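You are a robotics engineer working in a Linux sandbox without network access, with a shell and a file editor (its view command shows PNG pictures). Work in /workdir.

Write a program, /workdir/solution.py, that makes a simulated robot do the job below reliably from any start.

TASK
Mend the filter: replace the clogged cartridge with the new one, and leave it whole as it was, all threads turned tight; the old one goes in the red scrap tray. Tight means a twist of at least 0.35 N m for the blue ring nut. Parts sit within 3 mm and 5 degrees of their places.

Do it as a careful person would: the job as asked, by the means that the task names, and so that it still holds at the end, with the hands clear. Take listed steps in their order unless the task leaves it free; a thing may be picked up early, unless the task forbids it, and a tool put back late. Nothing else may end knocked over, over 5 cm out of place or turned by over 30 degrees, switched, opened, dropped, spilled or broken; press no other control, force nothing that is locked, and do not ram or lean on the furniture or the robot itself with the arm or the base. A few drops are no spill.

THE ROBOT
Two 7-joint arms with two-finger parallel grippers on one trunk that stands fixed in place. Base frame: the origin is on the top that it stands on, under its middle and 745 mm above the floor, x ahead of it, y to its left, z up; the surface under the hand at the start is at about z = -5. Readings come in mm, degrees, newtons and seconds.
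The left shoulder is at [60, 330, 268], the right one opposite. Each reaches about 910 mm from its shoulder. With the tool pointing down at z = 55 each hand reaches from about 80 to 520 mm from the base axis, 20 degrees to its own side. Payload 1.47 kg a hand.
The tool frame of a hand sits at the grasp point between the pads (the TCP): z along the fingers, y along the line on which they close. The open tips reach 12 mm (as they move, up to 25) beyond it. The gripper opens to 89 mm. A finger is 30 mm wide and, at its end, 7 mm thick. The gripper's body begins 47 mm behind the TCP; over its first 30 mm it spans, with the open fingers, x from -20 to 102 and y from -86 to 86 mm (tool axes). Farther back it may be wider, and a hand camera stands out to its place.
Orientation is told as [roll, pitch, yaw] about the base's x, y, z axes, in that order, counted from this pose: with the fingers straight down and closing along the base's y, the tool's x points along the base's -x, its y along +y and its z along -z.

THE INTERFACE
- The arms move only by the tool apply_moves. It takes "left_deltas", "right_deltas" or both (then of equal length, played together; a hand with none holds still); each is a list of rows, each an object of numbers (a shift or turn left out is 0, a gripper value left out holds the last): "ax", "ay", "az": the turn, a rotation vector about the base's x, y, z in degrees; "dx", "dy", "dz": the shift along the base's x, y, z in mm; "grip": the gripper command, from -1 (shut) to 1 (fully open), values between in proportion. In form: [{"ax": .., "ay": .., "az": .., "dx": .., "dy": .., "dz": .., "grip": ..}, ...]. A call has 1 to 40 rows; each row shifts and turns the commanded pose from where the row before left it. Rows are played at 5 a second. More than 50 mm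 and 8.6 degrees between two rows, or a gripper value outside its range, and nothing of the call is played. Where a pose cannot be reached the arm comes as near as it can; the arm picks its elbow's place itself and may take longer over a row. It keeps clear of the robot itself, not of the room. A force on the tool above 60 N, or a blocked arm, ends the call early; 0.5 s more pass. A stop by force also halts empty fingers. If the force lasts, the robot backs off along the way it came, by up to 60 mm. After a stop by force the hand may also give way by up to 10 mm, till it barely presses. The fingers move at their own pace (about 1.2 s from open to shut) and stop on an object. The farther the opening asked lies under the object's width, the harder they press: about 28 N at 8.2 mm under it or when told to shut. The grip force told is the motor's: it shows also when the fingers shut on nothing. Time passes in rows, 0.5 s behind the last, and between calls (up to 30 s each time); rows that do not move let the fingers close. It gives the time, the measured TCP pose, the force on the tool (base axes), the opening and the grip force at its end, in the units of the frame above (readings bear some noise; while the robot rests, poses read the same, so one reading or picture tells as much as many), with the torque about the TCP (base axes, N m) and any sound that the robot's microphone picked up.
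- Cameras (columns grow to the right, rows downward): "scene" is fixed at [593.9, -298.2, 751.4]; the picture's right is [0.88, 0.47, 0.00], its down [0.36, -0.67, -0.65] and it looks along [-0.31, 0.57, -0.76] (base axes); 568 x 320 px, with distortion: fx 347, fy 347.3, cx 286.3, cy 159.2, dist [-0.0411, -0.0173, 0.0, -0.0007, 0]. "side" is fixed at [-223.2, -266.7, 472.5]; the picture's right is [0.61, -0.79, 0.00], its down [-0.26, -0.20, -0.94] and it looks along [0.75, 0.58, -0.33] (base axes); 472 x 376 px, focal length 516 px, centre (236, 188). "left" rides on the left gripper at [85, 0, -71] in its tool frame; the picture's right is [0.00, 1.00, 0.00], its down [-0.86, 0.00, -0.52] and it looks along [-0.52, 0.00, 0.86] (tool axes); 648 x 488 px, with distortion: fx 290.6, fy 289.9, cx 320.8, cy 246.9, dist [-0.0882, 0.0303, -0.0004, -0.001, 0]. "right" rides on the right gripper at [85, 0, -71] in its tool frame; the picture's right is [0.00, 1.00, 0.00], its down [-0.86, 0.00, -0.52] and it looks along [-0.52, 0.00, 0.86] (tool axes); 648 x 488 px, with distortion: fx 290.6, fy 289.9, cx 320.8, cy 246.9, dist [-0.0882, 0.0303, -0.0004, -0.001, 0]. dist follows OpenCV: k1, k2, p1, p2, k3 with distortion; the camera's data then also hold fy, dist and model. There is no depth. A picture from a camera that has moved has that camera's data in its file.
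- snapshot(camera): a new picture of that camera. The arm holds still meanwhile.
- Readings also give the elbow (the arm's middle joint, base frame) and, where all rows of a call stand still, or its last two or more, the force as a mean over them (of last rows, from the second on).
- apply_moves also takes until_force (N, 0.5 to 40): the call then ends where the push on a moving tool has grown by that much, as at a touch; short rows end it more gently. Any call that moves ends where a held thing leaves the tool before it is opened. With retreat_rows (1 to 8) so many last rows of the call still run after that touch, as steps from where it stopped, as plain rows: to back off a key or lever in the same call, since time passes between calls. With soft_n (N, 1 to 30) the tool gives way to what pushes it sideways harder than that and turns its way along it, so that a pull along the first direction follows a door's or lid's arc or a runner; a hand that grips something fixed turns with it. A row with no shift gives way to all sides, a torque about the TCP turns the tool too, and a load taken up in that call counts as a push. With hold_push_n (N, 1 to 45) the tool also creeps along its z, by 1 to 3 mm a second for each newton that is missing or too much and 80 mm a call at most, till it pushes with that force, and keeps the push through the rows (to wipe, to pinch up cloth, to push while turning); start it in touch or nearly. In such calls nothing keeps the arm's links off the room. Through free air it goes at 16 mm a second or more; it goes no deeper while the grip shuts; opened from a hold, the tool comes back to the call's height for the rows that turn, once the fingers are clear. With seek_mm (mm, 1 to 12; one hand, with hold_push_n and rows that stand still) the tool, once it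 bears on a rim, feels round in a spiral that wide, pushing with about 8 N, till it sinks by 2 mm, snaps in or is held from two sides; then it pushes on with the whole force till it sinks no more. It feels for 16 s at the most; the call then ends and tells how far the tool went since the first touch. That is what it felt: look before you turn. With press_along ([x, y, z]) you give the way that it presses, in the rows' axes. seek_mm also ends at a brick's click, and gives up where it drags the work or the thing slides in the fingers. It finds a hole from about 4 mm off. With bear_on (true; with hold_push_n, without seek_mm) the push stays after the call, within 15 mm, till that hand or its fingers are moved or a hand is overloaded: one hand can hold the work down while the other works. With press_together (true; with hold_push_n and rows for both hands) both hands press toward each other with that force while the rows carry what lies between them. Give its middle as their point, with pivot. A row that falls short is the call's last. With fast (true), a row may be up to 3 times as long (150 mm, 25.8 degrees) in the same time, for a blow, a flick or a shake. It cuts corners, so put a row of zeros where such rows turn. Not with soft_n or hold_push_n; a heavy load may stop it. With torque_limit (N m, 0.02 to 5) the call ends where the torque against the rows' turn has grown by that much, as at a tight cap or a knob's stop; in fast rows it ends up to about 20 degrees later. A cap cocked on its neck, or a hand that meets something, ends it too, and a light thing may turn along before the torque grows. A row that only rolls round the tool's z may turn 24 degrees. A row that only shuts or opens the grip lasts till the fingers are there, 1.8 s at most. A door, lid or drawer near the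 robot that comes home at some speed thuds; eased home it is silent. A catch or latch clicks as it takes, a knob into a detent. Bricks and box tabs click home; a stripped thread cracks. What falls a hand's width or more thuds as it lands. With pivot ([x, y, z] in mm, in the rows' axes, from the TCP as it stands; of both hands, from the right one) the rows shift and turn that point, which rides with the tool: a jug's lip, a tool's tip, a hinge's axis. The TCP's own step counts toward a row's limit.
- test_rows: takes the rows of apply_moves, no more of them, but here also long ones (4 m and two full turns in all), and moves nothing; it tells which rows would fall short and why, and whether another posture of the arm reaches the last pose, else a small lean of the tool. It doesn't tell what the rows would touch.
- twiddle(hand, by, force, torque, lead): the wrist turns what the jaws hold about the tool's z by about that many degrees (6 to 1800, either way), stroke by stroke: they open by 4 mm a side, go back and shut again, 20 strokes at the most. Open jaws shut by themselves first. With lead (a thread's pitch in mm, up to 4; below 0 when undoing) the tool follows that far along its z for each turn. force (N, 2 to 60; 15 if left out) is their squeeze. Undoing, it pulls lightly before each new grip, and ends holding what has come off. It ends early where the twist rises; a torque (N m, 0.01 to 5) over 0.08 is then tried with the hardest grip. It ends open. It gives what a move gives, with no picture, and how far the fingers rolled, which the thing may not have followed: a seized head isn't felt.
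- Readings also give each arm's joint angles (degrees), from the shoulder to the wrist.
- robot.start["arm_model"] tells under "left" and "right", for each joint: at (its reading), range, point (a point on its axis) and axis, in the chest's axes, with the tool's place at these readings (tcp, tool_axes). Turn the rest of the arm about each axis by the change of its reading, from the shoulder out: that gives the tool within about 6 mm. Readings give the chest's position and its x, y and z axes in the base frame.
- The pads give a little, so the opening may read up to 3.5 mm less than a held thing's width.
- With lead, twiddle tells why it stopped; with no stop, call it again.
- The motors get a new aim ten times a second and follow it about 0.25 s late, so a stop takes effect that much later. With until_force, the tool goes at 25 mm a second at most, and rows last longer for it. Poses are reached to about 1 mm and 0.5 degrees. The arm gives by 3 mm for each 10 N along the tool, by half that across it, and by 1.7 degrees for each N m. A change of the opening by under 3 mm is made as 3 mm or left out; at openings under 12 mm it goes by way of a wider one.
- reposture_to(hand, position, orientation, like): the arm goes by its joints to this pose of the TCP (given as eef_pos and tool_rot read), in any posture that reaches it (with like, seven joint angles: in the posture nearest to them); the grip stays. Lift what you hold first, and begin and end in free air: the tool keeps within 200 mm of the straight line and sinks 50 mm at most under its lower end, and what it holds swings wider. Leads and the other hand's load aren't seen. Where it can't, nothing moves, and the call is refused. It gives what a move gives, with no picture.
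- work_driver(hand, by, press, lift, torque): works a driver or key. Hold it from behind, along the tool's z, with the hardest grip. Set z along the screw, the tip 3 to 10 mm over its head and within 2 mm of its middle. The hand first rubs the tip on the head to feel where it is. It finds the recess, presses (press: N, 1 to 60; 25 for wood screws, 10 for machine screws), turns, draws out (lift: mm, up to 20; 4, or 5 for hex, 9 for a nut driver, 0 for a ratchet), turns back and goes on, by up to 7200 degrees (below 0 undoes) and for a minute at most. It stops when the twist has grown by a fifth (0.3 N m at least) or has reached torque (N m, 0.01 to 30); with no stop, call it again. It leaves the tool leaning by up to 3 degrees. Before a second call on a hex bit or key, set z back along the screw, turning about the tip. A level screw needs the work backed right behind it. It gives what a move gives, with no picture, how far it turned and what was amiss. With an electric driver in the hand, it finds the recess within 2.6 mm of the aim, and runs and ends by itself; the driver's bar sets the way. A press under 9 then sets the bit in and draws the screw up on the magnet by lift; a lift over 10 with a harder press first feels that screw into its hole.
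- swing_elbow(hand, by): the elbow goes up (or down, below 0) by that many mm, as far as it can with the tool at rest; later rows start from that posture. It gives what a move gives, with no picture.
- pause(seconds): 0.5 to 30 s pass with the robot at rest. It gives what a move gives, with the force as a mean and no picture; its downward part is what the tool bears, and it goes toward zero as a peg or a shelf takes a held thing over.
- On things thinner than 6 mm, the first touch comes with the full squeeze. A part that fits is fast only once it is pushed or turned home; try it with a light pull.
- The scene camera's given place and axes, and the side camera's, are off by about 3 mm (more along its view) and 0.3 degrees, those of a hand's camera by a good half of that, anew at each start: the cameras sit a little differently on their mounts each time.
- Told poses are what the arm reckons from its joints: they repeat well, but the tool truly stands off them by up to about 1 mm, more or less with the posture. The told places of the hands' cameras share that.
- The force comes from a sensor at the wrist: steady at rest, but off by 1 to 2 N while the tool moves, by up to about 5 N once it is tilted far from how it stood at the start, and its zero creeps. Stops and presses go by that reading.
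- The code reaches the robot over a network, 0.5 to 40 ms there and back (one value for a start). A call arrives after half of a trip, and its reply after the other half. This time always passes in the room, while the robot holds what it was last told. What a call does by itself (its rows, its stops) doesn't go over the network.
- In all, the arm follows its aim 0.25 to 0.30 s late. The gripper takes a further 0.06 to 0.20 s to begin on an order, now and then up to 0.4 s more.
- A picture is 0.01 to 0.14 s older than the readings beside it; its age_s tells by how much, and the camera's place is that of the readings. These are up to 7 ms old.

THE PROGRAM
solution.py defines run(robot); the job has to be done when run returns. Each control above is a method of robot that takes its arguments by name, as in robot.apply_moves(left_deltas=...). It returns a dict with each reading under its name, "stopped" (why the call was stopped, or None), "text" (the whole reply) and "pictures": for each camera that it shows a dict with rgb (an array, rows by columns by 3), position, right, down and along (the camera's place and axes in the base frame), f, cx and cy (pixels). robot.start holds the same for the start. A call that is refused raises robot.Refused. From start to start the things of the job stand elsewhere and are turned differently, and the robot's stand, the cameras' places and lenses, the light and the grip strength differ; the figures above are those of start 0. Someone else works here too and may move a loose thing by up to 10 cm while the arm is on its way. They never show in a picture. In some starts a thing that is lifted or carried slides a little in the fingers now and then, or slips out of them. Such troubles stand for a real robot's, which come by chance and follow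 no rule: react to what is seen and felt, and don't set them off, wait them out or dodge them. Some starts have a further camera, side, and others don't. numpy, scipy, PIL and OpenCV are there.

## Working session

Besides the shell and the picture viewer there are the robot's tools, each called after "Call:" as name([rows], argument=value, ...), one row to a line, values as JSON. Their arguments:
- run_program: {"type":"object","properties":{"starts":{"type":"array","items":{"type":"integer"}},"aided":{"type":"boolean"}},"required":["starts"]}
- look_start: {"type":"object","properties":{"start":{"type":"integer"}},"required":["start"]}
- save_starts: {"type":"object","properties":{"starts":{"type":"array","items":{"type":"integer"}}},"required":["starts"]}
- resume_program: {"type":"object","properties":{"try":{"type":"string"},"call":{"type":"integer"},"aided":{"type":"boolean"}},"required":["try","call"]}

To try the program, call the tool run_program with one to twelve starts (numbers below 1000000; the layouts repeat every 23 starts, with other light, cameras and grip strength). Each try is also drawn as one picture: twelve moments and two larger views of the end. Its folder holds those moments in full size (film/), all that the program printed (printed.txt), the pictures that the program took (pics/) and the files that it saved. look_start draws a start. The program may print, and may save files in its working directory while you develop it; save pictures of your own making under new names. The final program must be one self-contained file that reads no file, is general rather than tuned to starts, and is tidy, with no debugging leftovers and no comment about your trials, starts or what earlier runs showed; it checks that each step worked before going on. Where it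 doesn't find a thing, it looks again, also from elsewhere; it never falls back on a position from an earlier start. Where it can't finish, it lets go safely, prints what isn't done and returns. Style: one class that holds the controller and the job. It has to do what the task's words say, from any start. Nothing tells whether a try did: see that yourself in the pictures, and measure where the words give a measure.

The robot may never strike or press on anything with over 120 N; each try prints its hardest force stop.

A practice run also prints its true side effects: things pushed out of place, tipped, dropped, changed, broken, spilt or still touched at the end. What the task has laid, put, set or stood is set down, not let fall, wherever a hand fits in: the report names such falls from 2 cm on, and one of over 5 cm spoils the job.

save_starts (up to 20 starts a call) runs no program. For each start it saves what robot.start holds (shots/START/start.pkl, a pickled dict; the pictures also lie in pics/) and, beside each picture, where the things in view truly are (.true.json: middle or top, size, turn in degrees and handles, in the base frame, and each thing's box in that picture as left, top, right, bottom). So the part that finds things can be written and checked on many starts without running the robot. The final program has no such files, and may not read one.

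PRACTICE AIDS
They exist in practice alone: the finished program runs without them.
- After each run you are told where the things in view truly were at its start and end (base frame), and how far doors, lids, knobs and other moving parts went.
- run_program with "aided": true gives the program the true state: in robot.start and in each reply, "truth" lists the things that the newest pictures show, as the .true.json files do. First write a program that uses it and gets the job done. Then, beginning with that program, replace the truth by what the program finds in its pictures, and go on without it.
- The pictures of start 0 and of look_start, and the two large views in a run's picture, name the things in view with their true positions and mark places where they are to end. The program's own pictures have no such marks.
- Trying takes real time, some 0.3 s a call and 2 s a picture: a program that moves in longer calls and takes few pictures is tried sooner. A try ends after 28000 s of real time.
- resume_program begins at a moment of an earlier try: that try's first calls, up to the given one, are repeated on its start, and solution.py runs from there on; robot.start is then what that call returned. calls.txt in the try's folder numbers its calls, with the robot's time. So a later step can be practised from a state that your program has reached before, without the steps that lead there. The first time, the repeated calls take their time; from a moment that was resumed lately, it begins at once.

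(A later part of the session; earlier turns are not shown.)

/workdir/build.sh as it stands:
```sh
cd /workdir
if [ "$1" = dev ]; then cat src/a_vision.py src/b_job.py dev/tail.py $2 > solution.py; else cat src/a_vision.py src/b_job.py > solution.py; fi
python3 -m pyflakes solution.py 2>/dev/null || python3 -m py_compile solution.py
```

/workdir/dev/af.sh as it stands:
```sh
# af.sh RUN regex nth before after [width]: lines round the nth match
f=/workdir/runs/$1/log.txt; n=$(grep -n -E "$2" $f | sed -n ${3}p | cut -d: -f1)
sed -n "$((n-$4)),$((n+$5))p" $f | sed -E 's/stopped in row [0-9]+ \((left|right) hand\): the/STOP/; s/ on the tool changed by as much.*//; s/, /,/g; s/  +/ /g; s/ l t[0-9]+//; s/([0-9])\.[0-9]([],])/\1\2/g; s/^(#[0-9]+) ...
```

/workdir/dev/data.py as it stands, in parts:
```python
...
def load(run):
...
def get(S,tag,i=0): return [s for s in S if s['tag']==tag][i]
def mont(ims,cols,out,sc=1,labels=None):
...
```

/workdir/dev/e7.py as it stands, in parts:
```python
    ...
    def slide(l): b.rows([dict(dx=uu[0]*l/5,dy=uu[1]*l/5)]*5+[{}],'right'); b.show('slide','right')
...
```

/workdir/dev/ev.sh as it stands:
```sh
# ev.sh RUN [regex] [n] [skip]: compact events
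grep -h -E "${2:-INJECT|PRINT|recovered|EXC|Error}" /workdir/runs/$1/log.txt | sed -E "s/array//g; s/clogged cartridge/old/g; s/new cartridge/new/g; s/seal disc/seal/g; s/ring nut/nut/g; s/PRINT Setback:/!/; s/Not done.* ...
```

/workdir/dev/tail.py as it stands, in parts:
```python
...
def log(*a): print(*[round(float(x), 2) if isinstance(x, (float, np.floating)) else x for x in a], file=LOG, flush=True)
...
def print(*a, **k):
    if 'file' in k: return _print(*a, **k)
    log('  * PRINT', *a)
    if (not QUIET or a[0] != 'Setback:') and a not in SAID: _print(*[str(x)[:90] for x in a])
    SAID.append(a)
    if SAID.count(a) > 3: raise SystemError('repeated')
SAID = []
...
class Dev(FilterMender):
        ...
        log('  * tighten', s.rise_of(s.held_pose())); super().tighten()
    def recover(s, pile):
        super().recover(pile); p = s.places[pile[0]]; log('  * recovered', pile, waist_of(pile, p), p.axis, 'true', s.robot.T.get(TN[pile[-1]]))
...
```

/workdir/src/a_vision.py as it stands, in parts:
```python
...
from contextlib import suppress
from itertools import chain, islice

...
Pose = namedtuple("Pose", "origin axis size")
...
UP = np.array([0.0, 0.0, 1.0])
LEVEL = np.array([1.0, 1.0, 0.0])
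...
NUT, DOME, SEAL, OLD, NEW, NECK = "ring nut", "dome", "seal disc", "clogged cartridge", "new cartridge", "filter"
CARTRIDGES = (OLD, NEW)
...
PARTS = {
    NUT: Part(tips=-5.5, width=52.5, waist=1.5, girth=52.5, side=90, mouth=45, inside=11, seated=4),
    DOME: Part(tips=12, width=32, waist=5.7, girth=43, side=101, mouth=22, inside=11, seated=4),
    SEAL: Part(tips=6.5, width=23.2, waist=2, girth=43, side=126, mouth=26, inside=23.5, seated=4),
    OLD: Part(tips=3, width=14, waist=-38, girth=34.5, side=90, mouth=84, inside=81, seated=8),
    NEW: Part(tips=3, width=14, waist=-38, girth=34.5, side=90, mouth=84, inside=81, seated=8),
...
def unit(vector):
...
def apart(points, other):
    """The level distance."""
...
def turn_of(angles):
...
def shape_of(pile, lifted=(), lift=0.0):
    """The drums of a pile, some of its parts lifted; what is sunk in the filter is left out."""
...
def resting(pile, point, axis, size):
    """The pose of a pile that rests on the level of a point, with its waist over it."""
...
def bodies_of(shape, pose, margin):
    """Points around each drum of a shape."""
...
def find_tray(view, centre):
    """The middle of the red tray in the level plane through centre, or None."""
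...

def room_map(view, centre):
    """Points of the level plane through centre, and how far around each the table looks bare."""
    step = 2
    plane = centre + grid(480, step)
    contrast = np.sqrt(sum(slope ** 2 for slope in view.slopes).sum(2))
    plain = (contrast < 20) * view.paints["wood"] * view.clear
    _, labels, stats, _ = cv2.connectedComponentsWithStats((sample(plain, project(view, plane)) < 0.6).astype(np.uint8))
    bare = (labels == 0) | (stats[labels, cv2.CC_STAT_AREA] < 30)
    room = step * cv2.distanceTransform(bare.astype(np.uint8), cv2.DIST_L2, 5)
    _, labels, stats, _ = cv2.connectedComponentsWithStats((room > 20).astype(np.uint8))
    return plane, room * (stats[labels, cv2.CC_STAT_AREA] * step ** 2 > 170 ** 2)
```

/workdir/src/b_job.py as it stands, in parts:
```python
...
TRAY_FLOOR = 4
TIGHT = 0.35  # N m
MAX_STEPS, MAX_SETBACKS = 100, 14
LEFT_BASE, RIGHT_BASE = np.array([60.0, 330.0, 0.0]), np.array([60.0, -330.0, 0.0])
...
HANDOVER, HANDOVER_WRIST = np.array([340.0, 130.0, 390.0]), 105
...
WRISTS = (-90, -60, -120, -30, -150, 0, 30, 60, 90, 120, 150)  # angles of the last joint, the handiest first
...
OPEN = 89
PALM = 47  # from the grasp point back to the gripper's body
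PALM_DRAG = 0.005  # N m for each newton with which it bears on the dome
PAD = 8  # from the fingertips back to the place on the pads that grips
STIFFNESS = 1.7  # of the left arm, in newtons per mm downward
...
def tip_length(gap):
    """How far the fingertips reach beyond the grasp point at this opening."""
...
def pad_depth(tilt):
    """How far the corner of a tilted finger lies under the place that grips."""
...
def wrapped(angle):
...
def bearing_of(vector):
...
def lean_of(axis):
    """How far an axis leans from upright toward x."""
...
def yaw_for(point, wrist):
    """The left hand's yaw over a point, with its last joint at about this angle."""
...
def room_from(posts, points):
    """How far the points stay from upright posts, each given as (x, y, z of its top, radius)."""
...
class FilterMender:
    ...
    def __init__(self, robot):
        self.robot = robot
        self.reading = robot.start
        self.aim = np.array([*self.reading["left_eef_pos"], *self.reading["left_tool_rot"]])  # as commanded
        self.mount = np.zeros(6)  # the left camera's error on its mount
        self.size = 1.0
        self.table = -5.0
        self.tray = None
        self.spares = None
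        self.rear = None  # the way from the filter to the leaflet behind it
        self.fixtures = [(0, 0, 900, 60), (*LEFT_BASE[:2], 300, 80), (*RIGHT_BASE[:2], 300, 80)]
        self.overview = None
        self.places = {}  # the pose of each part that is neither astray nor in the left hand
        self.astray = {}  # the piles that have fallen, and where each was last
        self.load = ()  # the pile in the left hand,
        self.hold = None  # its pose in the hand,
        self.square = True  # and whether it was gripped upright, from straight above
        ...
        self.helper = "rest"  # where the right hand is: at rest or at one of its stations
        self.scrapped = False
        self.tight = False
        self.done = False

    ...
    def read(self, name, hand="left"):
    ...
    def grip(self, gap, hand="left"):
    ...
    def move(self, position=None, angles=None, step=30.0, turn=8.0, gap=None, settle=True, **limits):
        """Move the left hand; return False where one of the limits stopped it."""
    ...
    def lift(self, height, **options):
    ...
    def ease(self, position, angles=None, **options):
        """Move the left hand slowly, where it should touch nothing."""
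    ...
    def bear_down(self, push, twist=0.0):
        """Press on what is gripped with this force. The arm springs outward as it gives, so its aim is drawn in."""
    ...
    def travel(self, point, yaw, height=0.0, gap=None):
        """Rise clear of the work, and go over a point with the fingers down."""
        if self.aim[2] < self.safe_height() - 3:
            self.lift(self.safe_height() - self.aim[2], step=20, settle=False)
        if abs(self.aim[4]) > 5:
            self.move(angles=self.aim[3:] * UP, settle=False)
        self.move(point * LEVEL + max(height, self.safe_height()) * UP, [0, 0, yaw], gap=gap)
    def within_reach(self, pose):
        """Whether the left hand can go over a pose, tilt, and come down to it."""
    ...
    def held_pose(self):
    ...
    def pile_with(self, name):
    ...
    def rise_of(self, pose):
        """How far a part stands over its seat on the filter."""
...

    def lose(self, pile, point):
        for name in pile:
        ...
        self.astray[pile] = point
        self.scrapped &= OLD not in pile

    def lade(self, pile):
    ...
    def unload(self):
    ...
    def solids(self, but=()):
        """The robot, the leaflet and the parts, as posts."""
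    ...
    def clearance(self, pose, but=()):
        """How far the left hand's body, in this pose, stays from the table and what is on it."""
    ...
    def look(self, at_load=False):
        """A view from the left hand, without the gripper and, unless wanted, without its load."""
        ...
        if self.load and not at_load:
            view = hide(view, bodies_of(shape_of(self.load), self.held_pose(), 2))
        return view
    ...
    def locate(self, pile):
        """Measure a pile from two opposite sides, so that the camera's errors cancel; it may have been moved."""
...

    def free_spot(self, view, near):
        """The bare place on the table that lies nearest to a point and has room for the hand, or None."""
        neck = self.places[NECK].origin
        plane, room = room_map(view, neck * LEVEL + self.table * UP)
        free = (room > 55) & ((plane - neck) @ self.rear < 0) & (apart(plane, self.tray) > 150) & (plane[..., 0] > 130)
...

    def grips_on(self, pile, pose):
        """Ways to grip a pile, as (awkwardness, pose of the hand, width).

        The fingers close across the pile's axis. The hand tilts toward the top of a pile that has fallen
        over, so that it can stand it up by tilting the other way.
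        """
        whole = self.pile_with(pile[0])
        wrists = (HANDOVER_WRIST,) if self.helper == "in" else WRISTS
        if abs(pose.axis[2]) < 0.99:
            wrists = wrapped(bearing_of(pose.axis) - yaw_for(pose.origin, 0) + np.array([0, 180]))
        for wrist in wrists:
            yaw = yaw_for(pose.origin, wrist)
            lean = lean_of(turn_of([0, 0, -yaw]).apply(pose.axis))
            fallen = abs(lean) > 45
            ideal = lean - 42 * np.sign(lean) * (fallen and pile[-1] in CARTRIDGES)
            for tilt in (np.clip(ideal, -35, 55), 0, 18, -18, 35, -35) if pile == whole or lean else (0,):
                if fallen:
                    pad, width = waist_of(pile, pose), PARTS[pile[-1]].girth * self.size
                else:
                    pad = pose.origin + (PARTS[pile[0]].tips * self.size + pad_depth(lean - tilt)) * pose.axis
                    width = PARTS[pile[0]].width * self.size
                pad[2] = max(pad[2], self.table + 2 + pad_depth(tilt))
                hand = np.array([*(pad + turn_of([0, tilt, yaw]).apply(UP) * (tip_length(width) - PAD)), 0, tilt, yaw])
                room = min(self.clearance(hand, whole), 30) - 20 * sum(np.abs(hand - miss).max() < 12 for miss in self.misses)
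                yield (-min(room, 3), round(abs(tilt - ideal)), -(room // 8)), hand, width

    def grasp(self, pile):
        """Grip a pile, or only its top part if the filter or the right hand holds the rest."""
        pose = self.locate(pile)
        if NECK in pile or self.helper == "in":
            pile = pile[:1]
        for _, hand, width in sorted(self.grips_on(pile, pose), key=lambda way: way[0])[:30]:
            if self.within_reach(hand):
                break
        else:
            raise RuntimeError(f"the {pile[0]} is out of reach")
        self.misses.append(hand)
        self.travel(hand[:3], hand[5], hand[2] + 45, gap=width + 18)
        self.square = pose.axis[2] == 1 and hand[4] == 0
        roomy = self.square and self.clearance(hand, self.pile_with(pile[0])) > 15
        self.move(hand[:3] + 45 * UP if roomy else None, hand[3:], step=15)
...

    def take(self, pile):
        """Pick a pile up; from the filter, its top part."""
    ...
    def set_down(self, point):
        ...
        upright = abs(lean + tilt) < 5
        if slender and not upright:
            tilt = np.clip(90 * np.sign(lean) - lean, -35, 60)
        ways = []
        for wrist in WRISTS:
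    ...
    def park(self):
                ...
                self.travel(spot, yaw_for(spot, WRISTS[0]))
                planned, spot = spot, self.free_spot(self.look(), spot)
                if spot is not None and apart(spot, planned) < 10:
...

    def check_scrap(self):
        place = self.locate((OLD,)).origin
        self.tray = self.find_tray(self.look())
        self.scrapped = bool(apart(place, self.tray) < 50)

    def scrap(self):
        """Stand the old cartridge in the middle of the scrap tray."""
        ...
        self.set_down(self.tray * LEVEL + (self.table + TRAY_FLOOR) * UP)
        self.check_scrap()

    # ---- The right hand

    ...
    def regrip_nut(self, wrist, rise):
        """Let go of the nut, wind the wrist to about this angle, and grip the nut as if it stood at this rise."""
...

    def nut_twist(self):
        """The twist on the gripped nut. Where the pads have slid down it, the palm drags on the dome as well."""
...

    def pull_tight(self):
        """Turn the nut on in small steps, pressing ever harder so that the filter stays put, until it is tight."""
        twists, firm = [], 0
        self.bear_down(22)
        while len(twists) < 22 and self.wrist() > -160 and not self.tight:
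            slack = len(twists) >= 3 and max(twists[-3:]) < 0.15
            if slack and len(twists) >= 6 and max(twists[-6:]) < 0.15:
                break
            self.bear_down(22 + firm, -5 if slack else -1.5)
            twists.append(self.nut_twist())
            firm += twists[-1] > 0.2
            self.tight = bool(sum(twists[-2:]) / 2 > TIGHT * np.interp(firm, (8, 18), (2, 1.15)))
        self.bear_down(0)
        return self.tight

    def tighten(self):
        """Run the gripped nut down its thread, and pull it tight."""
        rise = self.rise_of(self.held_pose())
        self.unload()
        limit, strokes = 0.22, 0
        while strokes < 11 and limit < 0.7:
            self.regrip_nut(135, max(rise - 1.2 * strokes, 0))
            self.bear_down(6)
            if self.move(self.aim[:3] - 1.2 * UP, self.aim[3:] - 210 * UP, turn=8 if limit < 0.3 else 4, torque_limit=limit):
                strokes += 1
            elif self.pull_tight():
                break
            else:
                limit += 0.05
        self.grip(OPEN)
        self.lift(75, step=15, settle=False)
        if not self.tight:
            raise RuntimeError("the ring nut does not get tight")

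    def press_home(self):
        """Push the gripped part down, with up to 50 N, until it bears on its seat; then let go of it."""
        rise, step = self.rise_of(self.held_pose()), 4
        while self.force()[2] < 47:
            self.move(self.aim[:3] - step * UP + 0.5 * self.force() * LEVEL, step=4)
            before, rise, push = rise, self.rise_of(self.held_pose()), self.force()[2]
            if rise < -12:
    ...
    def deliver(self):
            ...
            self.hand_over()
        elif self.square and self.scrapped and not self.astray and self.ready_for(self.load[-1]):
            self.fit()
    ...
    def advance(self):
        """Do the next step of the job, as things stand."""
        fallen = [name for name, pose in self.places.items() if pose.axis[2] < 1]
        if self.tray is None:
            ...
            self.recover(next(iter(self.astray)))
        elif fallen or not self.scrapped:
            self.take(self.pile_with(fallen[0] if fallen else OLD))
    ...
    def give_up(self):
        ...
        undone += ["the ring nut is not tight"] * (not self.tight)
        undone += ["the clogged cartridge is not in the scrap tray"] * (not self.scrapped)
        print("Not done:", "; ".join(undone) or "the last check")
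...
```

```bash
cd /workdir && python3 - <<'E'
p='src/a_vision.py'; s=open(p).read()
s=s.replace("from itertools import chain, islice","from itertools import chain, islice, product")
s=s.replace('''def room_map(view, centre):
    """Points of the level plane through centre, and how far around each the table looks bare."""''','''def room_map(view, centre, hidden):
    """Points of the level plane through centre, and how far around each the table looks bare.

    What the hand and its load cover counts as bare if hidden is 1, and as taken if it is 0.
    """''')
s=s.replace('''    plain = (contrast < 20) * view.paints["wood"] * view.clear
''','''    plain = (contrast < 20) * view.paints["wood"] * view.clear + hidden * (1 - view.clear)
''')
open(p,'w').write(s)
p='src/b_job.py'; s=open(p).read()
def rep(a,b,new):
    global s
    i=s.index(a); j=s.index(b,i); s=s[:i]+new+s[j:]
def sub(a,b):
    global s
    assert a in s, a
    s=s.replace(a,b)
sub("PALM_DRAG = 0.005  # N m for each newton with which it bears on the dome\n","")
sub("MAX_STEPS, MAX_SETBACKS = 100, 14","MAX_STEPS, MAX_SETBACKS = 150, 24")
sub("        self.scrapped = False\n","        self.pulls = 0  # how often the nut has been pulled against its stop\n")
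sub("        self.scrapped &= OLD not in pile\n","")
sub('''    def lose(self, pile, point):''','''    def scrapped(self):
        """Whether the old cartridge stands or lies by itself on the floor of the scrap tray."""
        if OLD not in self.places or self.pile_with(OLD) != (OLD,):
            return False
        pose = self.places[OLD]
        error = pose.origin - resting((OLD,), self.tray * LEVEL + (self.table + TRAY_FLOOR) * UP, pose.axis, self.size).origin
        return apart(error, 0) < 52 and error[2] < 10

    def lose(self, pile, point):''')
sub("        if abs(self.aim[4]) > 5:\n","        if np.abs(self.aim[3:5]).max() > 5:\n")
sub("def free_spot(self, view, near):","def free_spot(self, view, near, hidden=0):")
sub("room_map(view, neck * LEVEL + self.table * UP)","room_map(view, neck * LEVEL + self.table * UP, hidden)")
sub("self.free_spot(self.look(), spot)","self.free_spot(self.look(), spot, hidden=1)")
sub("bodies_of(shape_of(self.load), self.held_pose(), 2))","bodies_of(shape_of(self.load), self.held_pose(), 2 if self.square else 6))")
rep("    def grips_on(","    def take(",'''    def grips_on(self, pile, pose):
        """Ways to grip a pile, as (awkwardness, pose of the hand, width).

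        The fingers close across the pile's axis. The hand tilts toward the top of a pile that has fallen
        over, so that it can stand it up by tilting the other way.
        """
        whole, top, bottom = self.pile_with(pile[0]), PARTS[pile[0]], PARTS[pile[-1]]
        fallen = pose.axis[2] < 0.7
        wrists = (HANDOVER_WRIST,) if self.helper == "in" else WRISTS
        if abs(pose.axis[2]) < 0.99:
            wrists = wrapped(bearing_of(pose.axis) - yaw_for(pose.origin, 0) + np.array([0, 180]))
        for wrist in wrists:
            yaw = yaw_for(pose.origin, wrist)
            lean = lean_of(turn_of([0, 0, -yaw]).apply(pose.axis))
            ideal = lean - np.sign(lean) * fallen * (42 if abs(lean) < 150 else bottom.side + 35)
            tilts = (np.clip(ideal, -35, 55), 0, 18, -18, 35, -35) if pile == whole or lean else (0,)
            for tilt, roll in product(tilts, (0, 15, -15) if fallen else (0,)):
                turn = Rotation.from_rotvec(roll * pose.axis, degrees=True) * turn_of([0, tilt, yaw])
                angles = (turn_of([0, 0, -yaw]) * turn).as_euler("xyz", degrees=True).round(6) + yaw * UP
                places = [(bottom.waist * self.size, bottom.girth * self.size)] * int(fallen)
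                if not fallen or pile[-1] in CARTRIDGES:
                    places.append((top.tips * self.size + pad_depth(lean - tilt), top.width * self.size))
                for rank, (height, width) in enumerate(places):
                    pad = pose.origin + height * pose.axis
                    pad[2] = max(pad[2], self.table + 2 + pad_depth(tilt) + abs(turn.apply([0, width / 2 + 14, 0])[2]))
                    hand = np.array([*(pad + turn.apply(UP) * (tip_length(width) - PAD)), *angles])
                    tips = pad + turn.apply(list(product((-12, 12), (-width / 2 - 14, width / 2 + 14), [-PAD])))
                    room = min(self.clearance(hand, whole), room_from(self.solids(whole), tips) + 3, 30)
                    misses = sum(2 if np.abs(hand - miss).max() < 12 else apart(hand, miss) < 15 for miss in self.misses)
                    yield (6 * misses - min(room, 3), round(abs(tilt - ideal)), abs(roll), rank, -(room // 8)), hand, width

    def grasp(self, pile):
        """Grip a pile, or only its top part if the filter or the right hand holds the rest."""
        pose = self.locate(pile)
        if NECK in pile or self.helper == "in":
            pile = pile[:1]
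        for _, hand, width in sorted(self.grips_on(pile, pose), key=lambda way: way[0])[:60]:
            if self.within_reach(hand):
                break
        else:
            raise RuntimeError(f"the {pile[0]} is out of reach")
        self.misses.append(hand)
        self.square = pose.axis[2] == 1 and not hand[3:5].any()
        gap = width + (18 if self.square else 12)
        self.travel(hand[:3], hand[5], hand[2] + 45, gap=gap)
        roomy = self.square and self.clearance(hand, self.pile_with(pile[0])) > 15
        self.move(hand[:3] + 45 * UP if roomy else None, hand[3:], step=15)
        self.ease(hand[:3] + (self.aim[:3] - self.read("eef_pos")) * LEVEL + 4 * UP)
        self.move(hand[:3] + (self.aim[:3] - self.read("eef_pos")) * LEVEL, step=4, until_force=5)
        if abs(self.grip(0) - width) > (3 if self.square else 0.3 * width):
            self.grip(gap)
            raise RuntimeError(f"the fingers missed the {pile[0]}")
        self.misses.pop()
        origin, axis = turn_of(self.read("tool_rot")).inv().apply([pose.origin - self.read("eef_pos"), pose.axis]) * [1, 0, 1]
        self.hold = Pose(origin, unit(axis), self.size)
        self.lade(pile)

''')
sub('''        if slender and not upright:
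            tilt = np.clip(90 * np.sign(lean) - lean, -35, 60)
''','''        if abs(lean + tilt) > (5 if slender else 45):
            tilt = np.clip(min(PARTS[self.load[-1]].side, 120) * np.sign(lean) - lean, -35, 60)
''')
rep("    def check_scrap(","    def scrap(",'''    def check_scrap(self):
        self.locate((OLD,))
        self.tray = self.find_tray(self.look())
        return self.scrapped()

''')
rep("    def nut_twist(","    def press_home(",'''    def pull_tight(self):
        """Turn the nut on in small steps, and return the highest twist that it bore.

        The hand presses harder and harder, so that the filter stays put, unless the pads begin to slide.
        """
        self.bear_down(15)
        height, twists, firm, borne = self.read("eef_pos")[2], [], 0, 0.0
        while len(twists) < 22 and firm < 14 and borne < 2 * TIGHT and self.wrist() > -160:
            slack = len(twists) >= 3 and max(twists[-3:]) < 0.15
            sunk = height - self.read("eef_pos")[2]
            if sunk > 10 or slack and len(twists) >= 6 and max(twists[-6:]) < 0.15:
                break
            self.bear_down(max(15 + firm - 3 * sunk, 8), -5 if slack else -1.5)
            readings = [self.reading] + [self.robot.pause(seconds=0.5) for _ in range(2)]
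            twists.append(np.median([reading["left_torque"][2] for reading in readings]))
            firm += twists[-1] > 0.2
            borne = max(borne, sum(twists[-2:]) / 2)
        self.bear_down(0)
        return borne

    def tighten(self):
        """Run the gripped nut down its thread, and pull it tight with a good margin."""
        rise = self.rise_of(self.held_pose())
        self.unload()
        limit, strokes, borne = 0.22, 0, 0.0
        while strokes < 11 and limit < 0.6 and borne < 0.8 * TIGHT:
            self.regrip_nut(135, max(rise - 1.2 * strokes, 0))
            self.bear_down(6)
            if self.move(self.aim[:3] - 1.2 * UP, self.aim[3:] - 210 * UP, turn=8 if limit < 0.3 else 4, torque_limit=limit):
                strokes += 1
            else:
                limit, borne = limit + 0.05, self.pull_tight()
        self.tight = borne > TIGHT * max(1.4 - 0.15 * self.pulls, 1.1)
        self.pulls += 1
        self.grip(OPEN)
        self.lift(60, step=15, settle=False)
        if not self.tight:
            raise RuntimeError(f"the ring nut bore no more than {borne:.2f} N m")

''')
sub("self.square and self.scrapped and not","self.square and self.scrapped() and not")
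sub('''            self.check_scrap()
            self.done = self.scrapped
''','''            self.done = self.check_scrap()
''')
sub("if pose.axis[2] < 1]","if pose.axis[2] < 1 and name != OLD]")
sub("elif fallen or not self.scrapped:","elif fallen or not self.scrapped():")
sub("(not self.scrapped)","(not self.scrapped())")
open(p,'w').write(s)
p='dev/tail.py'; s=open(p).read()
sub("    def recover(s, pile):","""    def pull_tight(s):
        b = super().pull_tight(); log('  * borne', b); return b
    def recover(s, pile):""")
sub("if SAID.count(a) > 3:","if SAID.count(a) > 7:")
open(p,'w').write(s)
E
grep -n "scrapped" src/b_job.py | cut -c1-120; ./build.sh dev dev/x3.py
```

```text
238:    def scrapped(self):
593:        return self.scrapped()
811:        elif self.square and self.scrapped() and not self.astray and self.ready_for(self.load[-1]):
851:        elif fallen or not self.scrapped():
869:        undone += ["the clogged cartridge is not in the scrap tray"] * (not self.scrapped())
```

Call:
run_program(starts=[24,26,27,28,29,33], aided=true)

```text
start 24: the program ran to its end; ended at 1811 s after 743 calls; force stops 0; side effects: none; picture: runs/021_start24/film.png
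truly, at the start (base frame, mm): new cartridge middle [176.0, 113.0, 61.0], turned -121.0 degrees; white filter dome middle [342.0, 208.0, 144.0], turned -141.0 degrees; blue ring nut middle [342.0, 208.0, 125.0], turned -141.0 degrees; clogged cartridge middle [342.0, 208.0, 93.0], turned -141.0 degrees; filter scrap top [454.0, 408.0, 3.0], turned -135.0 degrees; limescale filter leaflet middle [456.0, 50.0, 132.0], turned -140.0 degrees; red scrap tray middle [454.0, 408.0, 14.0], turned -135.0 degrees; limescale filter middle [342.0, 208.0, 61.0], turned -141.0 degrees; yellow t-shirt middle [199.0, -156.0, 35.0], its own corners (two of the hem, then the upper outer ends) [[152.0, -90.0, 1.0], [214.0, -138.0, 1.0], [133.0, -230.0, 0.0], [218.0, -63.0, 2.0]], the middle of its top edge [216.0, -260.0, 1.0], 17% lying open
truly, at the end (base frame, mm): new cartridge middle [175.0, 112.0, 61.0], turned -122.0 degrees; black seal disc middle [247.0, 165.0, 22.0], turned -137.0 degrees; white filter dome middle [262.0, 417.0, 16.0], turned -93.0 degrees; blue ring nut middle [304.0, 344.0, 10.0], turned -22.0 degrees; clogged cartridge middle [272.0, 135.0, 20.0], turned -133.0 degrees; filter scrap top [454.0, 408.0, 3.0], turned -135.0 degrees; limescale filter middle [342.0, 209.0, 61.0], turned -141.0 degrees; limescale filter leaflet middle [555.0, 165.0, 85.0], turned -166.0 degrees; spares tray middle [175.0, 112.0, 8.0], turned -122.0 degrees; yellow t-shirt middle [199.0, -156.0, 35.0], its own corners (two of the hem, then the upper outer ends) [[152.0, -90.0, 1.0], [214.0, -138.0, 1.0], [133.0, -230.0, 0.0], [218.0, -63.0, 2.0]], the middle of its top edge [216.0, -260.0, 1.0], 17% lying open; red scrap tray middle [454.0, 408.0, 14.0], turned -135.0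 degrees
Not done: the new cartridge is not seated; the seal disc is not seated; the dome is not seated; the

start 26: the program ran to its end; ended at 808 s after 1099 calls; force stops 0; side effects: none; picture: runs/021_start26/film.png
truly, at the start (base frame, mm): new cartridge middle [284.0, -40.0, 55.0], turned -115.0 degrees; white filter dome middle [394.0, 85.0, 130.0], turned -124.0 degrees; blue ring nut middle [394.0, 85.0, 113.0], turned -124.0 degrees; clogged cartridge middle [394.0, 85.0, 83.0], turned -124.0 degrees; filter scrap top [428.0, 287.0, 2.0], turned -120.0 degrees; red scrap tray middle [428.0, 287.0, 13.0], turned -120.0 degrees; limescale filter leaflet middle [582.0, 28.0, 130.0], turned -124.0 degrees; limescale filter middle [394.0, 85.0, 55.0], turned -124.0 degrees; spares tray middle [284.0, -40.0, 6.0], turned -115.0 degrees; yellow t-shirt middle [365.0, -305.0, 33.0], its own corners (two of the hem, then the upper outer ends) [[301.0, -256.0, -1.0], [374.0, -283.0, -1.0], [324.0, -396.0, -1.0], [356.0, -211.0, 1.0]], the middle of its top edge [412.0, -400.0, -1.0], 17% lying open
truly, at the end (base frame, mm): new cartridge middle [284.0, -40.0, 55.0], turned -115.0 degrees; black seal disc middle [394.0, 85.0, 120.0], turned -124.0 degrees; white filter dome middle [39.0, 245.0, 16.0], turned -78.0 degrees; blue ring nut middle [300.0, 98.0, 8.0], turned 17.0 degrees; clogged cartridge middle [394.0, 85.0, 83.0], turned -124.0 degrees; filter scrap top [425.0, 287.0, 2.0], turned -119.0 degrees; limescale filter middle [394.0, 85.0, 55.0], turned -124.0 degrees; spares tray middle [284.0, -40.0, 6.0], turned -115.0 degrees; red scrap tray middle [425.0, 287.0, 13.0], turned -119.0 degrees; yellow t-shirt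 middle [365.0, -305.0, 33.0], its own corners (two of the hem, then the upper outer ends) [[301.0, -256.0, -1.0], [374.0, -283.0, -1.0], [324.0, -396.0, -1.0], [356.0, -211.0, 1.0]], the middle of its top edge [412.0, -400.0, -1.0], 17% lying open
Not done: the new cartridge is not seated; the dome is not seated; the ring nut is not seated; the r

start 27: the program ran to its end; ended at 2930 s after 903 calls; force stops 0; side effects: none; picture: runs/021_start27/film.png
truly, at the start (base frame, mm): new cartridge middle [273.0, -59.0, 57.0], turned -129.0 degrees; white filter dome middle [380.0, 67.0, 134.0], turned -122.0 degrees; blue ring nut middle [380.0, 67.0, 117.0], turned -122.0 degrees; clogged cartridge middle [380.0, 67.0, 86.0], turned -122.0 degrees; filter scrap top [482.0, 252.0, 3.0], turned -119.0 degrees; limescale filter leaflet middle [562.0, 9.0, 131.0], turned -123.0 degrees; limescale filter middle [380.0, 67.0, 57.0], turned -122.0 degrees; red scrap tray middle [482.0, 252.0, 15.0], turned -119.0 degrees; spares tray middle [273.0, -59.0, 7.0], turned -129.0 degrees; yellow t-shirt middle [365.0, -324.0, 34.0], its own corners (two of the hem, then the upper outer ends) [[299.0, -278.0, 0.0], [373.0, -302.0, 0.0], [327.0, -416.0, 0.0], [352.0, -230.0, 2.0]], the middle of its top edge [415.0, -417.0, 0.0], 17% lying open
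truly, at the end (base frame, mm): new cartridge middle [297.0, 202.0, 16.0], turned 23.0 degrees; black seal disc middle [261.0, 205.0, 8.0], turned 101.0 degrees; white filter dome middle [233.0, 88.0, 15.0], turned -107.0 degrees; blue ring nut middle [145.0, 197.0, 9.0], turned -3.0 degrees; clogged cartridge middle [483.0, 255.0, 57.0], turned 31.0 degrees; filter scrap top [483.0, 253.0, 3.0], turned -118.0 degrees; limescale filter middle [379.0, 70.0, 57.0], turned -123.0 degrees; limescale filter leaflet middle [562.0, 9.0, 131.0], turned -123.0 degrees; spares tray middle [273.0, -59.0, 7.0], turned -129.0 degrees; red scrap tray middle [483.0, 253.0, 15.0], turned -118.0 degrees; yellow t-shirt middle [365.0, -324.0, 34.0], its own corners (two of the hem, then the upper outer ends) [[299.0, -278.0, 0.0], [373.0, -302.0, 0.0], [327.0, -416.0, 0.0], [352.0, -230.0, 2.0]], the middle of its top edge [415.0, -417.0, 0.0], 17% lying open
Not done: the new cartridge is not seated; the seal disc is not seated; the dome is not seated; the

start 28: the program ran to its end; ended at 1066 s after 590 calls; force stops 0; side effects: none; picture: runs/021_start28/film.png
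truly, at the start (base frame, mm): new cartridge middle [436.0, -186.0, 50.0], turned -98.0 degrees; white filter dome middle [428.0, 11.0, 127.0], turned -93.0 degrees; blue ring nut middle [428.0, 11.0, 109.0], turned -93.0 degrees; clogged cartridge middle [428.0, 11.0, 79.0], turned -93.0 degrees; filter scrap top [367.0, 201.0, -4.0], turned -79.0 degrees; spares tray middle [436.0, -186.0, 0.0], turned -98.0 degrees; red scrap tray middle [367.0, 201.0, 6.0], turned -79.0 degrees; yellow t-shirt middle [603.0, -339.0, 28.0], its own corners (two of the hem, then the upper outer ends) [[523.0, -330.0, -6.0], [600.0, -316.0, -6.0], [615.0, -438.0, -7.0], [547.0, -263.0, -5.0]], the middle of its top edge [692.0, -396.0, -6.0], 17% lying open; limescale filter leaflet middle [625.0, -13.0, 125.0], turned -94.0 degrees; limescale filter middle [428.0, 11.0, 50.0], turned -93.0 degrees
truly, at the end (base frame, mm): new cartridge middle [428.0, 10.0, 79.0], turned -85.0 degrees; black seal disc middle [316.0, 50.0, 14.0], turned -122.0 degrees; white filter dome middle [288.0, 65.0, 8.0], turned -69.0 degrees; blue ring nut middle [286.0, -26.0, 3.0], turned 74.0 degrees; clogged cartridge middle [365.0, 204.0, 50.0], turned -102.0 degrees; filter scrap top [367.0, 201.0, -4.0], turned -79.0 degrees; spares tray middle [156.0, 84.0, 0.0], turned -13.0 degrees; red scrap tray middle [367.0, 201.0, 6.0], turned -79.0 degrees; limescale filter middle [428.0, 11.0, 50.0], turned -93.0 degrees
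Not done: the seal disc is not seated; the dome is not seated; the ring nut is not seated; the ring

start 29: the program ran to its end; ended at 691 s after 400 calls; force stops 0; side effects: none; picture: runs/021_start29/film.png
truly, at the start (base frame, mm): new cartridge middle [416.0, 35.0, 57.0], turned -77.0 degrees; white filter dome middle [422.0, 214.0, 136.0], turned -89.0 degrees; blue ring nut middle [422.0, 214.0, 118.0], turned -89.0 degrees; clogged cartridge middle [422.0, 214.0, 87.0], turned -89.0 degrees; filter scrap top [361.0, 412.0, 2.0], turned -98.0 degrees; spares tray middle [416.0, 35.0, 6.0], turned -77.0 degrees; limescale filter leaflet middle [600.0, 259.0, 131.0], turned -89.0 degrees; limescale filter middle [422.0, 214.0, 57.0], turned -89.0 degrees; yellow t-shirt middle [624.0, -121.0, 33.0], its own corners (two of the hem, then the upper outer ends) [[544.0, -118.0, 0.0], [619.0, -98.0, -1.0], [643.0, -219.0, -1.0], [562.0, -49.0, 1.0]], the middle of its top edge [717.0, -171.0, 0.0], 17% lying open; red scrap tray middle [361.0, 412.0, 14.0], turned -98.0 degrees
truly, at the end (base frame, mm): new cartridge middle [422.0, 214.0, 88.0], turned -53.0 degrees; white filter dome middle [421.0, 213.0, 136.0], turned -98.0 degrees; blue ring nut middle [421.0, 214.0, 118.0], turned -149.0 degrees; clogged cartridge middle [359.0, 413.0, 57.0], turned -62.0 degrees; filter scrap top [361.0, 412.0, 2.0], turned -98.0 degrees; red scrap tray middle [361.0, 412.0, 14.0], turned -98.0 degrees; limescale filter middle [421.0, 214.0, 57.0], turned -89.0 degrees; limescale filter leaflet middle [600.0, 259.0, 131.0], turned -89.0 degrees; teal beach shorts middle [595.0, 639.0, 32.0], its own corners (two of the hem, then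 the upper outer ends) [[550.0, 649.0, -1.0], [562.0, 519.0, -1.0], [666.0, 523.0, 4.0], [688.0, 672.0, 0.0]], the middle of its top edge [618.0, 564.0, -1.0], 18% lying open
The filter is mended.

start 33: the program ran to its end; ended at 979 s after 552 calls; force stops 0; side effects: filter old was dropped, not set down; picture: runs/021_start33/film.png
truly, at the start (base frame, mm): new cartridge middle [408.0, -2.0, 55.0], turned -91.0 degrees; white filter dome middle [450.0, 151.0, 132.0], turned -97.0 degrees; blue ring nut middle [450.0, 151.0, 114.0], turned -97.0 degrees; clogged cartridge middle [450.0, 151.0, 84.0], turned -97.0 degrees; filter scrap top [420.0, 351.0, 2.0], turned -112.0 degrees; red scrap tray middle [420.0, 351.0, 13.0], turned -112.0 degrees; limescale filter middle [450.0, 151.0, 55.0], turned -97.0 degrees; spares tray middle [408.0, -2.0, 6.0], turned -91.0 degrees; limescale filter leaflet middle [621.0, 152.0, 131.0], turned -97.0 degrees
truly, at the end (base frame, mm): new cartridge middle [408.0, -2.0, 55.0], turned -91.0 degrees; black seal disc middle [294.0, 273.0, 7.0], turned -89.0 degrees; white filter dome middle [226.0, 128.0, 14.0], turned -52.0 degrees; blue ring nut middle [311.0, 190.0, 8.0], turned 78.0 degrees; clogged cartridge middle [179.0, 201.0, 15.0], turned 11.0 degrees; filter scrap top [420.0, 351.0, 2.0], turned -112.0 degrees; limescale filter leaflet middle [621.0, 152.0, 131.0], turned -97.0 degrees; limescale filter middle [450.0, 151.0, 55.0], turned -97.0 degrees; spares tray middle [408.0, -2.0, 6.0], turned -91.0 degrees; red scrap tray middle [420.0, 351.0, 13.0], turned -112.0 degrees
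Not done: the new cartridge is not seated; the seal disc is not seated; the dome is not seated; the
```

```bash
cd /workdir && for k in 24 26 27 28 29 33; do echo "--- $k"; bash dev/ev.sh 021_start$k 'INJECT|PRINT|recovered|EXC|Error|borne' 60 | awk '/INJECT/{print; getline; next} {print}' | head -24; done
```

```text
--- 24
INJECT seal old
! the old is nowhere to be seen
! the seal is nowhere to be seen
! the old is nowhere to be seen
! the seal is nowhere to be seen
! the old is nowhere to be seen
! the seal is nowhere to be seen
recovered old [274 130 18] [-0.64 0.76 -0.12] true [272 135 -5 45 -133 88]
18  ! the left arm fell short
PRINT ND
--- 26
INJECT nut
recovered nut [295 116 7.94] [0. 0. 1.] true [294 117 -2 18 19 0]
INJECT dome
recovered dome [300 251 19] [-0.57 -0.8 -0.19] true [292 241 -15 48 -43 102]
! the dome slipped
recovered dome [256 193 26] [-0.01 -0.01 -1. ] true [256 194 -2 29 -66 180]
! the dome slipped
recovered dome [354 208 20] [-0.03 -0.98 -0.21] true [353 196 -8 40 178 102]
! something is in the way of the left hand
recovered dome [218 163 23] [0.28 0.91 -0.32] true [222 178 -12 44 -14 102]
! the dome slipped
recovered dome [25 249 20] [0.9 -0.28 -0.33] true [39 245 -13 45 -78 102]
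19  ! the dome is out of reach
PRINT ND
--- 27
INJECT nut
recovered nut [191 146 9.44] [-0. -0.01 -1. ] true [191 146 -1 19 -91 180]
recovered nut [222 175 25] [0.24 0.97 0. ] true [222 175 -12 63 -14 90]
INJECT seal old
recovered seal old [264 193 18] [-0.89 0.46 0.05] true [255 198 -5 42 72 87]
recovered seal old [267 244 17] [0.15 -0.99 0.05] true [268 234 -8 44 -170 88]
INJECT seal
INJECT old
recovered seal [270 209 0.59] [0. 0. 1.] true [270 209 -1 17 105 0]
recovered old [298 189 16] [-0.87 -0.5 0.01] true [291 185 -3 35 -60 90]
INJECT new
11  ! the new is nowhere to be seen
! the left arm fell short
8  ! the new is nowhere to be seen
PRINT ND
--- 28
INJECT seal old
recovered seal old [482 113 11 ] [1. 0.05 0.02] true [492 115 -12 34 92 88]
recovered seal old [203 -14 11] [-0.38 0.92 0.03] true [199 -5 -12 34 -158 88]
! the seal slipped
recovered seal old [208 -13 36] [0. 0. 1.] true [207 -12 -8 100 -172 0]
! the seal slipped
recovered seal old [207 -12 36] [0. 0. 1.] true [207 -12 -8 100 -172 0]
INJECT seal
recovered seal [436 -185 0.1 ] [0.21 -0.35 -0.91] true [316 50 -12 40 -122 54]
19  ! there is no room on the table
! the seal slipped
recovered seal [159 85 -1.04] [-0.13 -0.32 -0.94] true [316 50 -12 40 -122 54]
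! the seal slipped
PRINT ND
--- 29
INJECT seal
recovered seal [258 100 -0.84] [0. 0. 1.] true [258 100 -2 16 -93 0]
borne 0.7
PRINT The filter is mended.
--- 33
INJECT dome
recovered dome [236 144 -0.09] [0. 0. 1.] true [237 145 -2 29 -75 0]
INJECT seal old
recovered seal old [148 215 17] [-0.94 0.34 0. ] true [139 219 -9 43 68 88]
! the seal slipped
recovered seal old [144 213 17] [-0.95 0.31 0.02] true [136 216 -6 40 63 88]
recovered seal old [268 66 17] [0.36 0.93 0.02] true [272 75 -6 40 -30 88]
! the old is not where it was
recovered old [452 148 74 ] [0. 0. 1.] true [179 201 -9 39 11 90]
21  ! the fingers missed the old
PRINT ND
```

```bash
cd /workdir && bash dev/af.sh 021_start24 'fell short' 1 4 2 170; bash dev/af.sh 021_start27 'fell short' 1 2 1 170; python3 - <<'E'
import sys; sys.path.insert(0,'dev')
import pickle
last=None
for s in pickle.load(open('runs/021_start24/shots.pkl','rb')):
    for t in s['truth']:
        if 'leaflet' in t['name'] and t['centre']!=last: print(s['n'],s['tag'],t['centre'],t['tilt']); last=t['centre']
E
bash dev/af.sh 021_start33 'is not where' 1 9 3; bash dev/af.sh 021_start28 'seal disc slipped' 2 6 0;  bash dev/af.sh 021_start28 'seal disc slipped' 3 4 0; bash dev/af.sh 021_start33 'seal disc slipped' 2 4 0
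```

```text
#551 views_of/roll [337,217,252] [-0,0,170] F [0,0,0] T -0.01 gap 88.9 j 44 60 -56
#552 views_of/travel [337,217,252] [-0,0,170] F [0,0,0] T -0.01 gap 88.9 j 44 60 -56
 make_out ('seal',) (0.09,array([318.,171.,129.]),array([ 0.46,-0.12, 0.88])) (0.04,array([306.,188.,154.]),array([-0.37,-0.67,-0.64])) (0,array([314.,178.,173.]),array([
#554 views_of/travel [316,201,224] [0,0,-106] F [0,0,0] T 0.0 gap 88.9 j 37 65 23 left hand out of reach,approached as far as the arm can: row 12 (row 12: the arm would m
 * PRINT Setback: the left arm fell short
== load () mounted [] astray [('seal',)]
#555 views_of/travel [342,208,221] [-0,-0,-113] F [0,0,0] T -0.02 gap 88.9 j 44 67 20
#708 lookouts/travel [362,-66,387] [-0,0,9] F [0,-0,0] T 0.01 gap 88.9 j 75 -15 -107
#710 lookouts/travel [391,334,386] [0,0,52] F [0,0,0] T 0.01 gap 88.9 j 24 12 -142
 * PRINT Setback: the left arm fell short
== load () mounted [] astray [('new cartridge',)]
6 survey/lookouts [456.0, 50.0, 132.0] 0
219 recover/recover/find_on/views_of [352.0, 174.0, 145.0] 61
222 recover/recover/find_on/views_of [354.0, 174.0, 141.0] 64
287 recover/recover/find_on/views_of [356.0, 173.0, 138.0] 66
290 recover/recover/find_on/views_of [363.0, 170.0, 130.0] 72
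314 recover/recover/sightings/lookouts [364.0, 168.0, 127.0] 74
316 recover/recover/views_of [370.0, 160.0, 123.0] 81
319 recover/recover/views_of [382.0, 144.0, 109.0] 84
350 recover/recover/views_of [384.0, 143.0, 109.0] 84
353 recover/recover/views_of [384.0, 143.0, 108.0] 84
457 recover/recover/views_of [407.0, 137.0, 101.0] 88
462 recover/recover/views_of [423.0, 143.0, 99.0] 88
467 recover/recover/sightings/lookouts [555.0, 165.0, 85.0] 99
#259 views_of/travel [339,128,590] [-0,-0,54] F [0,-0,-0] T 0.01 gap 88.6 j 22 0 -90
#261 views_of/travel [340,127,471] [-0,-0,-125] F [0,-0,0] T 0.02 gap 88.6 j 31 12 77
#263 views_of/roll [340,127,470] [-0,-0,54] F [0,-0,0] T 0.0 gap 88.6 j 8 2 -93
#264 views_of/travel [340,127,470] [-0,-0,54] F [0,-0,0] T 0.0 gap 88.6 j 8 2 -93
 measure 0.15 [340.08 129.34 391.8 ] moved [0.09 0.6 1.24]
#266 views_of/travel [340,128,590] [0,-0,-125] F [-0,-0,0] T 0.01 gap 88.6 j 28 0 90
#268 views_of/roll [340,127,590] [0,0,54] F [0,-0,-0] T 0.01 gap 88.6 j 27 -0 -90
#269 views_of/travel [340,128,590] [0,0,54] F [0,-0,0] T 0.0 gap 88.6 j 27 -0 -90
 true old [340,129,311,418,113,0]
 * PRINT Setback: the old is not where it was
== load () mounted [] astray [('old',)]
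#271 dismiss_helper/grip r t528 [340,129,350] [-146,90,103] F [0,-0,0] T 0.06 gap 88.9 j 26 153 -151 heard: thud
#272 send_helper/move_helper r t531 [298,17,349] [-140,89,109] F [0,-0,0] T 0.05 gap 88.9 j 15 140 -136
#215 grasp/travel [206,-12,178] [-0,0,-6] F [-0,-0,-0] T -0.01 gap 40.4 j 111 -52 -78
#216 take/grasp [205,-12,149] [-0,0,-6] F [-0,-0,-0] T 0.0 gap 40.4 j 107 -55 -77
#217 grasp/ease [204,-13,108] [-0,0,-6] F [-0,-0,-0] T 0.0 gap 40.4 j 100 -60 -76
#218 take/grasp [205,-13,104] [-0,0,-6] F [0,-0,-0] T 0.0 gap 40.4 j 99 -60 -76
#219 grasp/grip [205,-13,104] [-0,0,-6] F [-0,-0,-0] T 0.0 gap 22.8 j 99 -60 -76
#220 take/lift [205,-13,125] [-0,0,-6] F [-0,0,2] T 0.0 gap 0.0 j 103 -57 -76 STOP held thing left the tool; the commanded po
 * PRINT Setback: the seal slipped out of the fingers
#236 grasp/ease [208,-13,110] [0,0,-6] F [0,-0,-0] T 0.01 gap 40.4 j 100 -60 -76
#237 take/grasp [208,-13,107] [0,0,-6] F [-0,-0,-0] T 0.0 gap 40.4 j 99 -60 -76
#238 grasp/grip [208,-13,107] [0,0,-6] F [-0,-0,-0] T 0.0 gap 22.4 j 99 -60 -76
#239 take/lift [207,-13,126] [-0,0,-6] F [-0,-0,-0] T -0.01 gap 0.0 j 103 -58 -77 STOP held thing left the tool; the commande
 * PRINT Setback: the seal slipped out of the fingers
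#141 grasp/grip [153,214,35] [0,-18,160] F [0,-0,0] T -0.02 gap 33.8 j 35 33 -0
#142 take/lift [152,214,55] [0,-18,160] F [-0,-0,-0] T -0.01 gap 33.8 j 33 31 0
== load ('seal','old') mounted [] astray []
#143 travel/lift [153,214,142] [0,-18,160] F [0,-0,0] T -0.01 gap 0.0 j 24 22 2 heard: thud STOP held thing left the tool; th
 * PRINT Setback: the seal slipped out of the fingers
```

```bash
cd /workdir && bash dev/af.sh 021_start24 '^#218 ' 1 14 0 100 | grep -v "make_out"; grep -m1 -o "left hand out of reach.*" runs/021_start24/log.txt;  python3 - <<'E'
import sys; sys.path.insert(0,'dev')
from data import *
S=load('021_start24'); R=[s for s in S if 'recover' in s['tag']]
print([(s['n'],s['tag'][-8:]) for s in R[:9]], R[4]['T'].get('clogged cartridge'))
S2=load('021_start27'); R2=[s for s in S2 if ('new cartridge',) in s['astray']]
print([(s['n'],s['tag'][-8:]) for s in R2[:9]])
S3=load('021_start28'); R3=[s for s in S3 if ('seal disc',) in s['astray']]
f=lambda R:[s for s in R if 'lookouts' in s['tag']][0]['pic']['rgb'][60:330,140:520]
mont([f(R),f(R2),f(R3)],3,'v.png',1.2)
E
grep -m14 "make_out ('seal disc', 'clog" runs/021_start24/log.txt | sed -E 's/.*cartridge.\) //; s/array//g' | cut -c1-32 | tr '\n' ' '; echo; grep -m14 "make_out ('new" runs/021_start27/log.txt | sed -E 's/.*cartridge.,\) //; s/array//g' | cut -c1-32 | tr '\n' ' '
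```

```text
#203 views_of/travel [305,177,196] [-0,0,-93] F [-0,0,-0] T -0.01 gap 88.9 j 148 -22 138
#205 views_of/roll [305,177,195] [-0,0,86] F [-0,0,-0] T 0.0 gap 88.9 j 125 -50 -15
#206 views_of/travel [305,177,195] [-0,0,86] F [-0,0,-0] T 0.0 gap 88.9 j 125 -50 -15
#208 views_of/travel [223,-9,323] [0,0,-126] F [-0,0,-0] T 0.0 gap 88.9 j 154 -10 128
#210 views_of/roll [223,-8,323] [0,0,53] F [-0,0,-0] T 0.0 gap 88.9 j 128 -30 -34
#211 views_of/travel [223,-8,323] [0,0,54] F [-0,0,-0] T -0.01 gap 88.9 j 128 -30 -33
#213 views_of/travel [285,-234,249] [-0,0,-129] F [-0,0,-0] T 0.0 gap 88.9 j 112 41 97
#215 views_of/roll [285,-234,250] [-0,-0,49] F [0,0,-0] T 0.0 gap 88.9 j 142 19 -73
#216 views_of/travel [285,-234,250] [-0,-0,50] F [-0,0,-0] T -0.01 gap 88.9 j 142 19 -72
 * PRINT Setback: the seal is nowhere to be seen
== load () mounted [] astray [('old',),('seal',)]
#218 views_of/travel [342,206,249] [0,0,-84] F [-0,0,-0] T -0.01 gap 88.9 j 146 -22 140
left hand out of reach, approached as far as the arm can: row 7 (row 7: the arm would meet the robot's body; s
[(117, 'views_of'), (120, 'views_of'), (122, 'views_of'), (125, 'views_of'), (127, 'lookouts'), (129, 'lookouts'), (131, 'lookouts'), (133, 'lookouts'), (135, 'views_of')] {'name': 'clogged cartridge', 'centre': [365.0, 102.0, 55.0], 'size': [37.0, 37.0, 115.0], 'yaw': 26.0, 'tilt': 39, 'foot_top_z': [-4.0, 113.0]}
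[(433, 'views_of'), (436, 'views_of'), (438, 'views_of'), (441, 'views_of'), (443, 'lookouts'), (445, 'lookouts'), (447, 'lookouts'), (449, 'lookouts'), (451, 'views_of')]
(0.14, ([362., 110.,  38.]), ([- (0.0, ([ 127., -202.,   29.]), ( (0.0, ([359., 171., 196.]), ([-0 
(0.02, ([371., 139.,  43.]), ([- (0.0, ([361.,  75., 153.]), ([-0 (0.02, ([371., 139.,  43.]), ([- (0.0, ([356.,  71., 165.]), ([-0 (0.01, ([365., 142.,  11.]), ([- (0.0, ([354.,  75., 162.]), ([-0 (0.02, ([366., 133.,  33.]), ([- (0.0, ([355.,  72., 165.]), ([-0 (0.02, ([366., 134.,  32.]), ([- (0.0, ([351.,  80., 128.]), ([-0 (0.02, ([370., 139.,  44.]), ([- (0.0, ([366.,  80., 136.]), ([-0 (0.02, ([366., 132.,  35.]), ([- (0.0, ([358.,  73., 158.]), ([-0 
```

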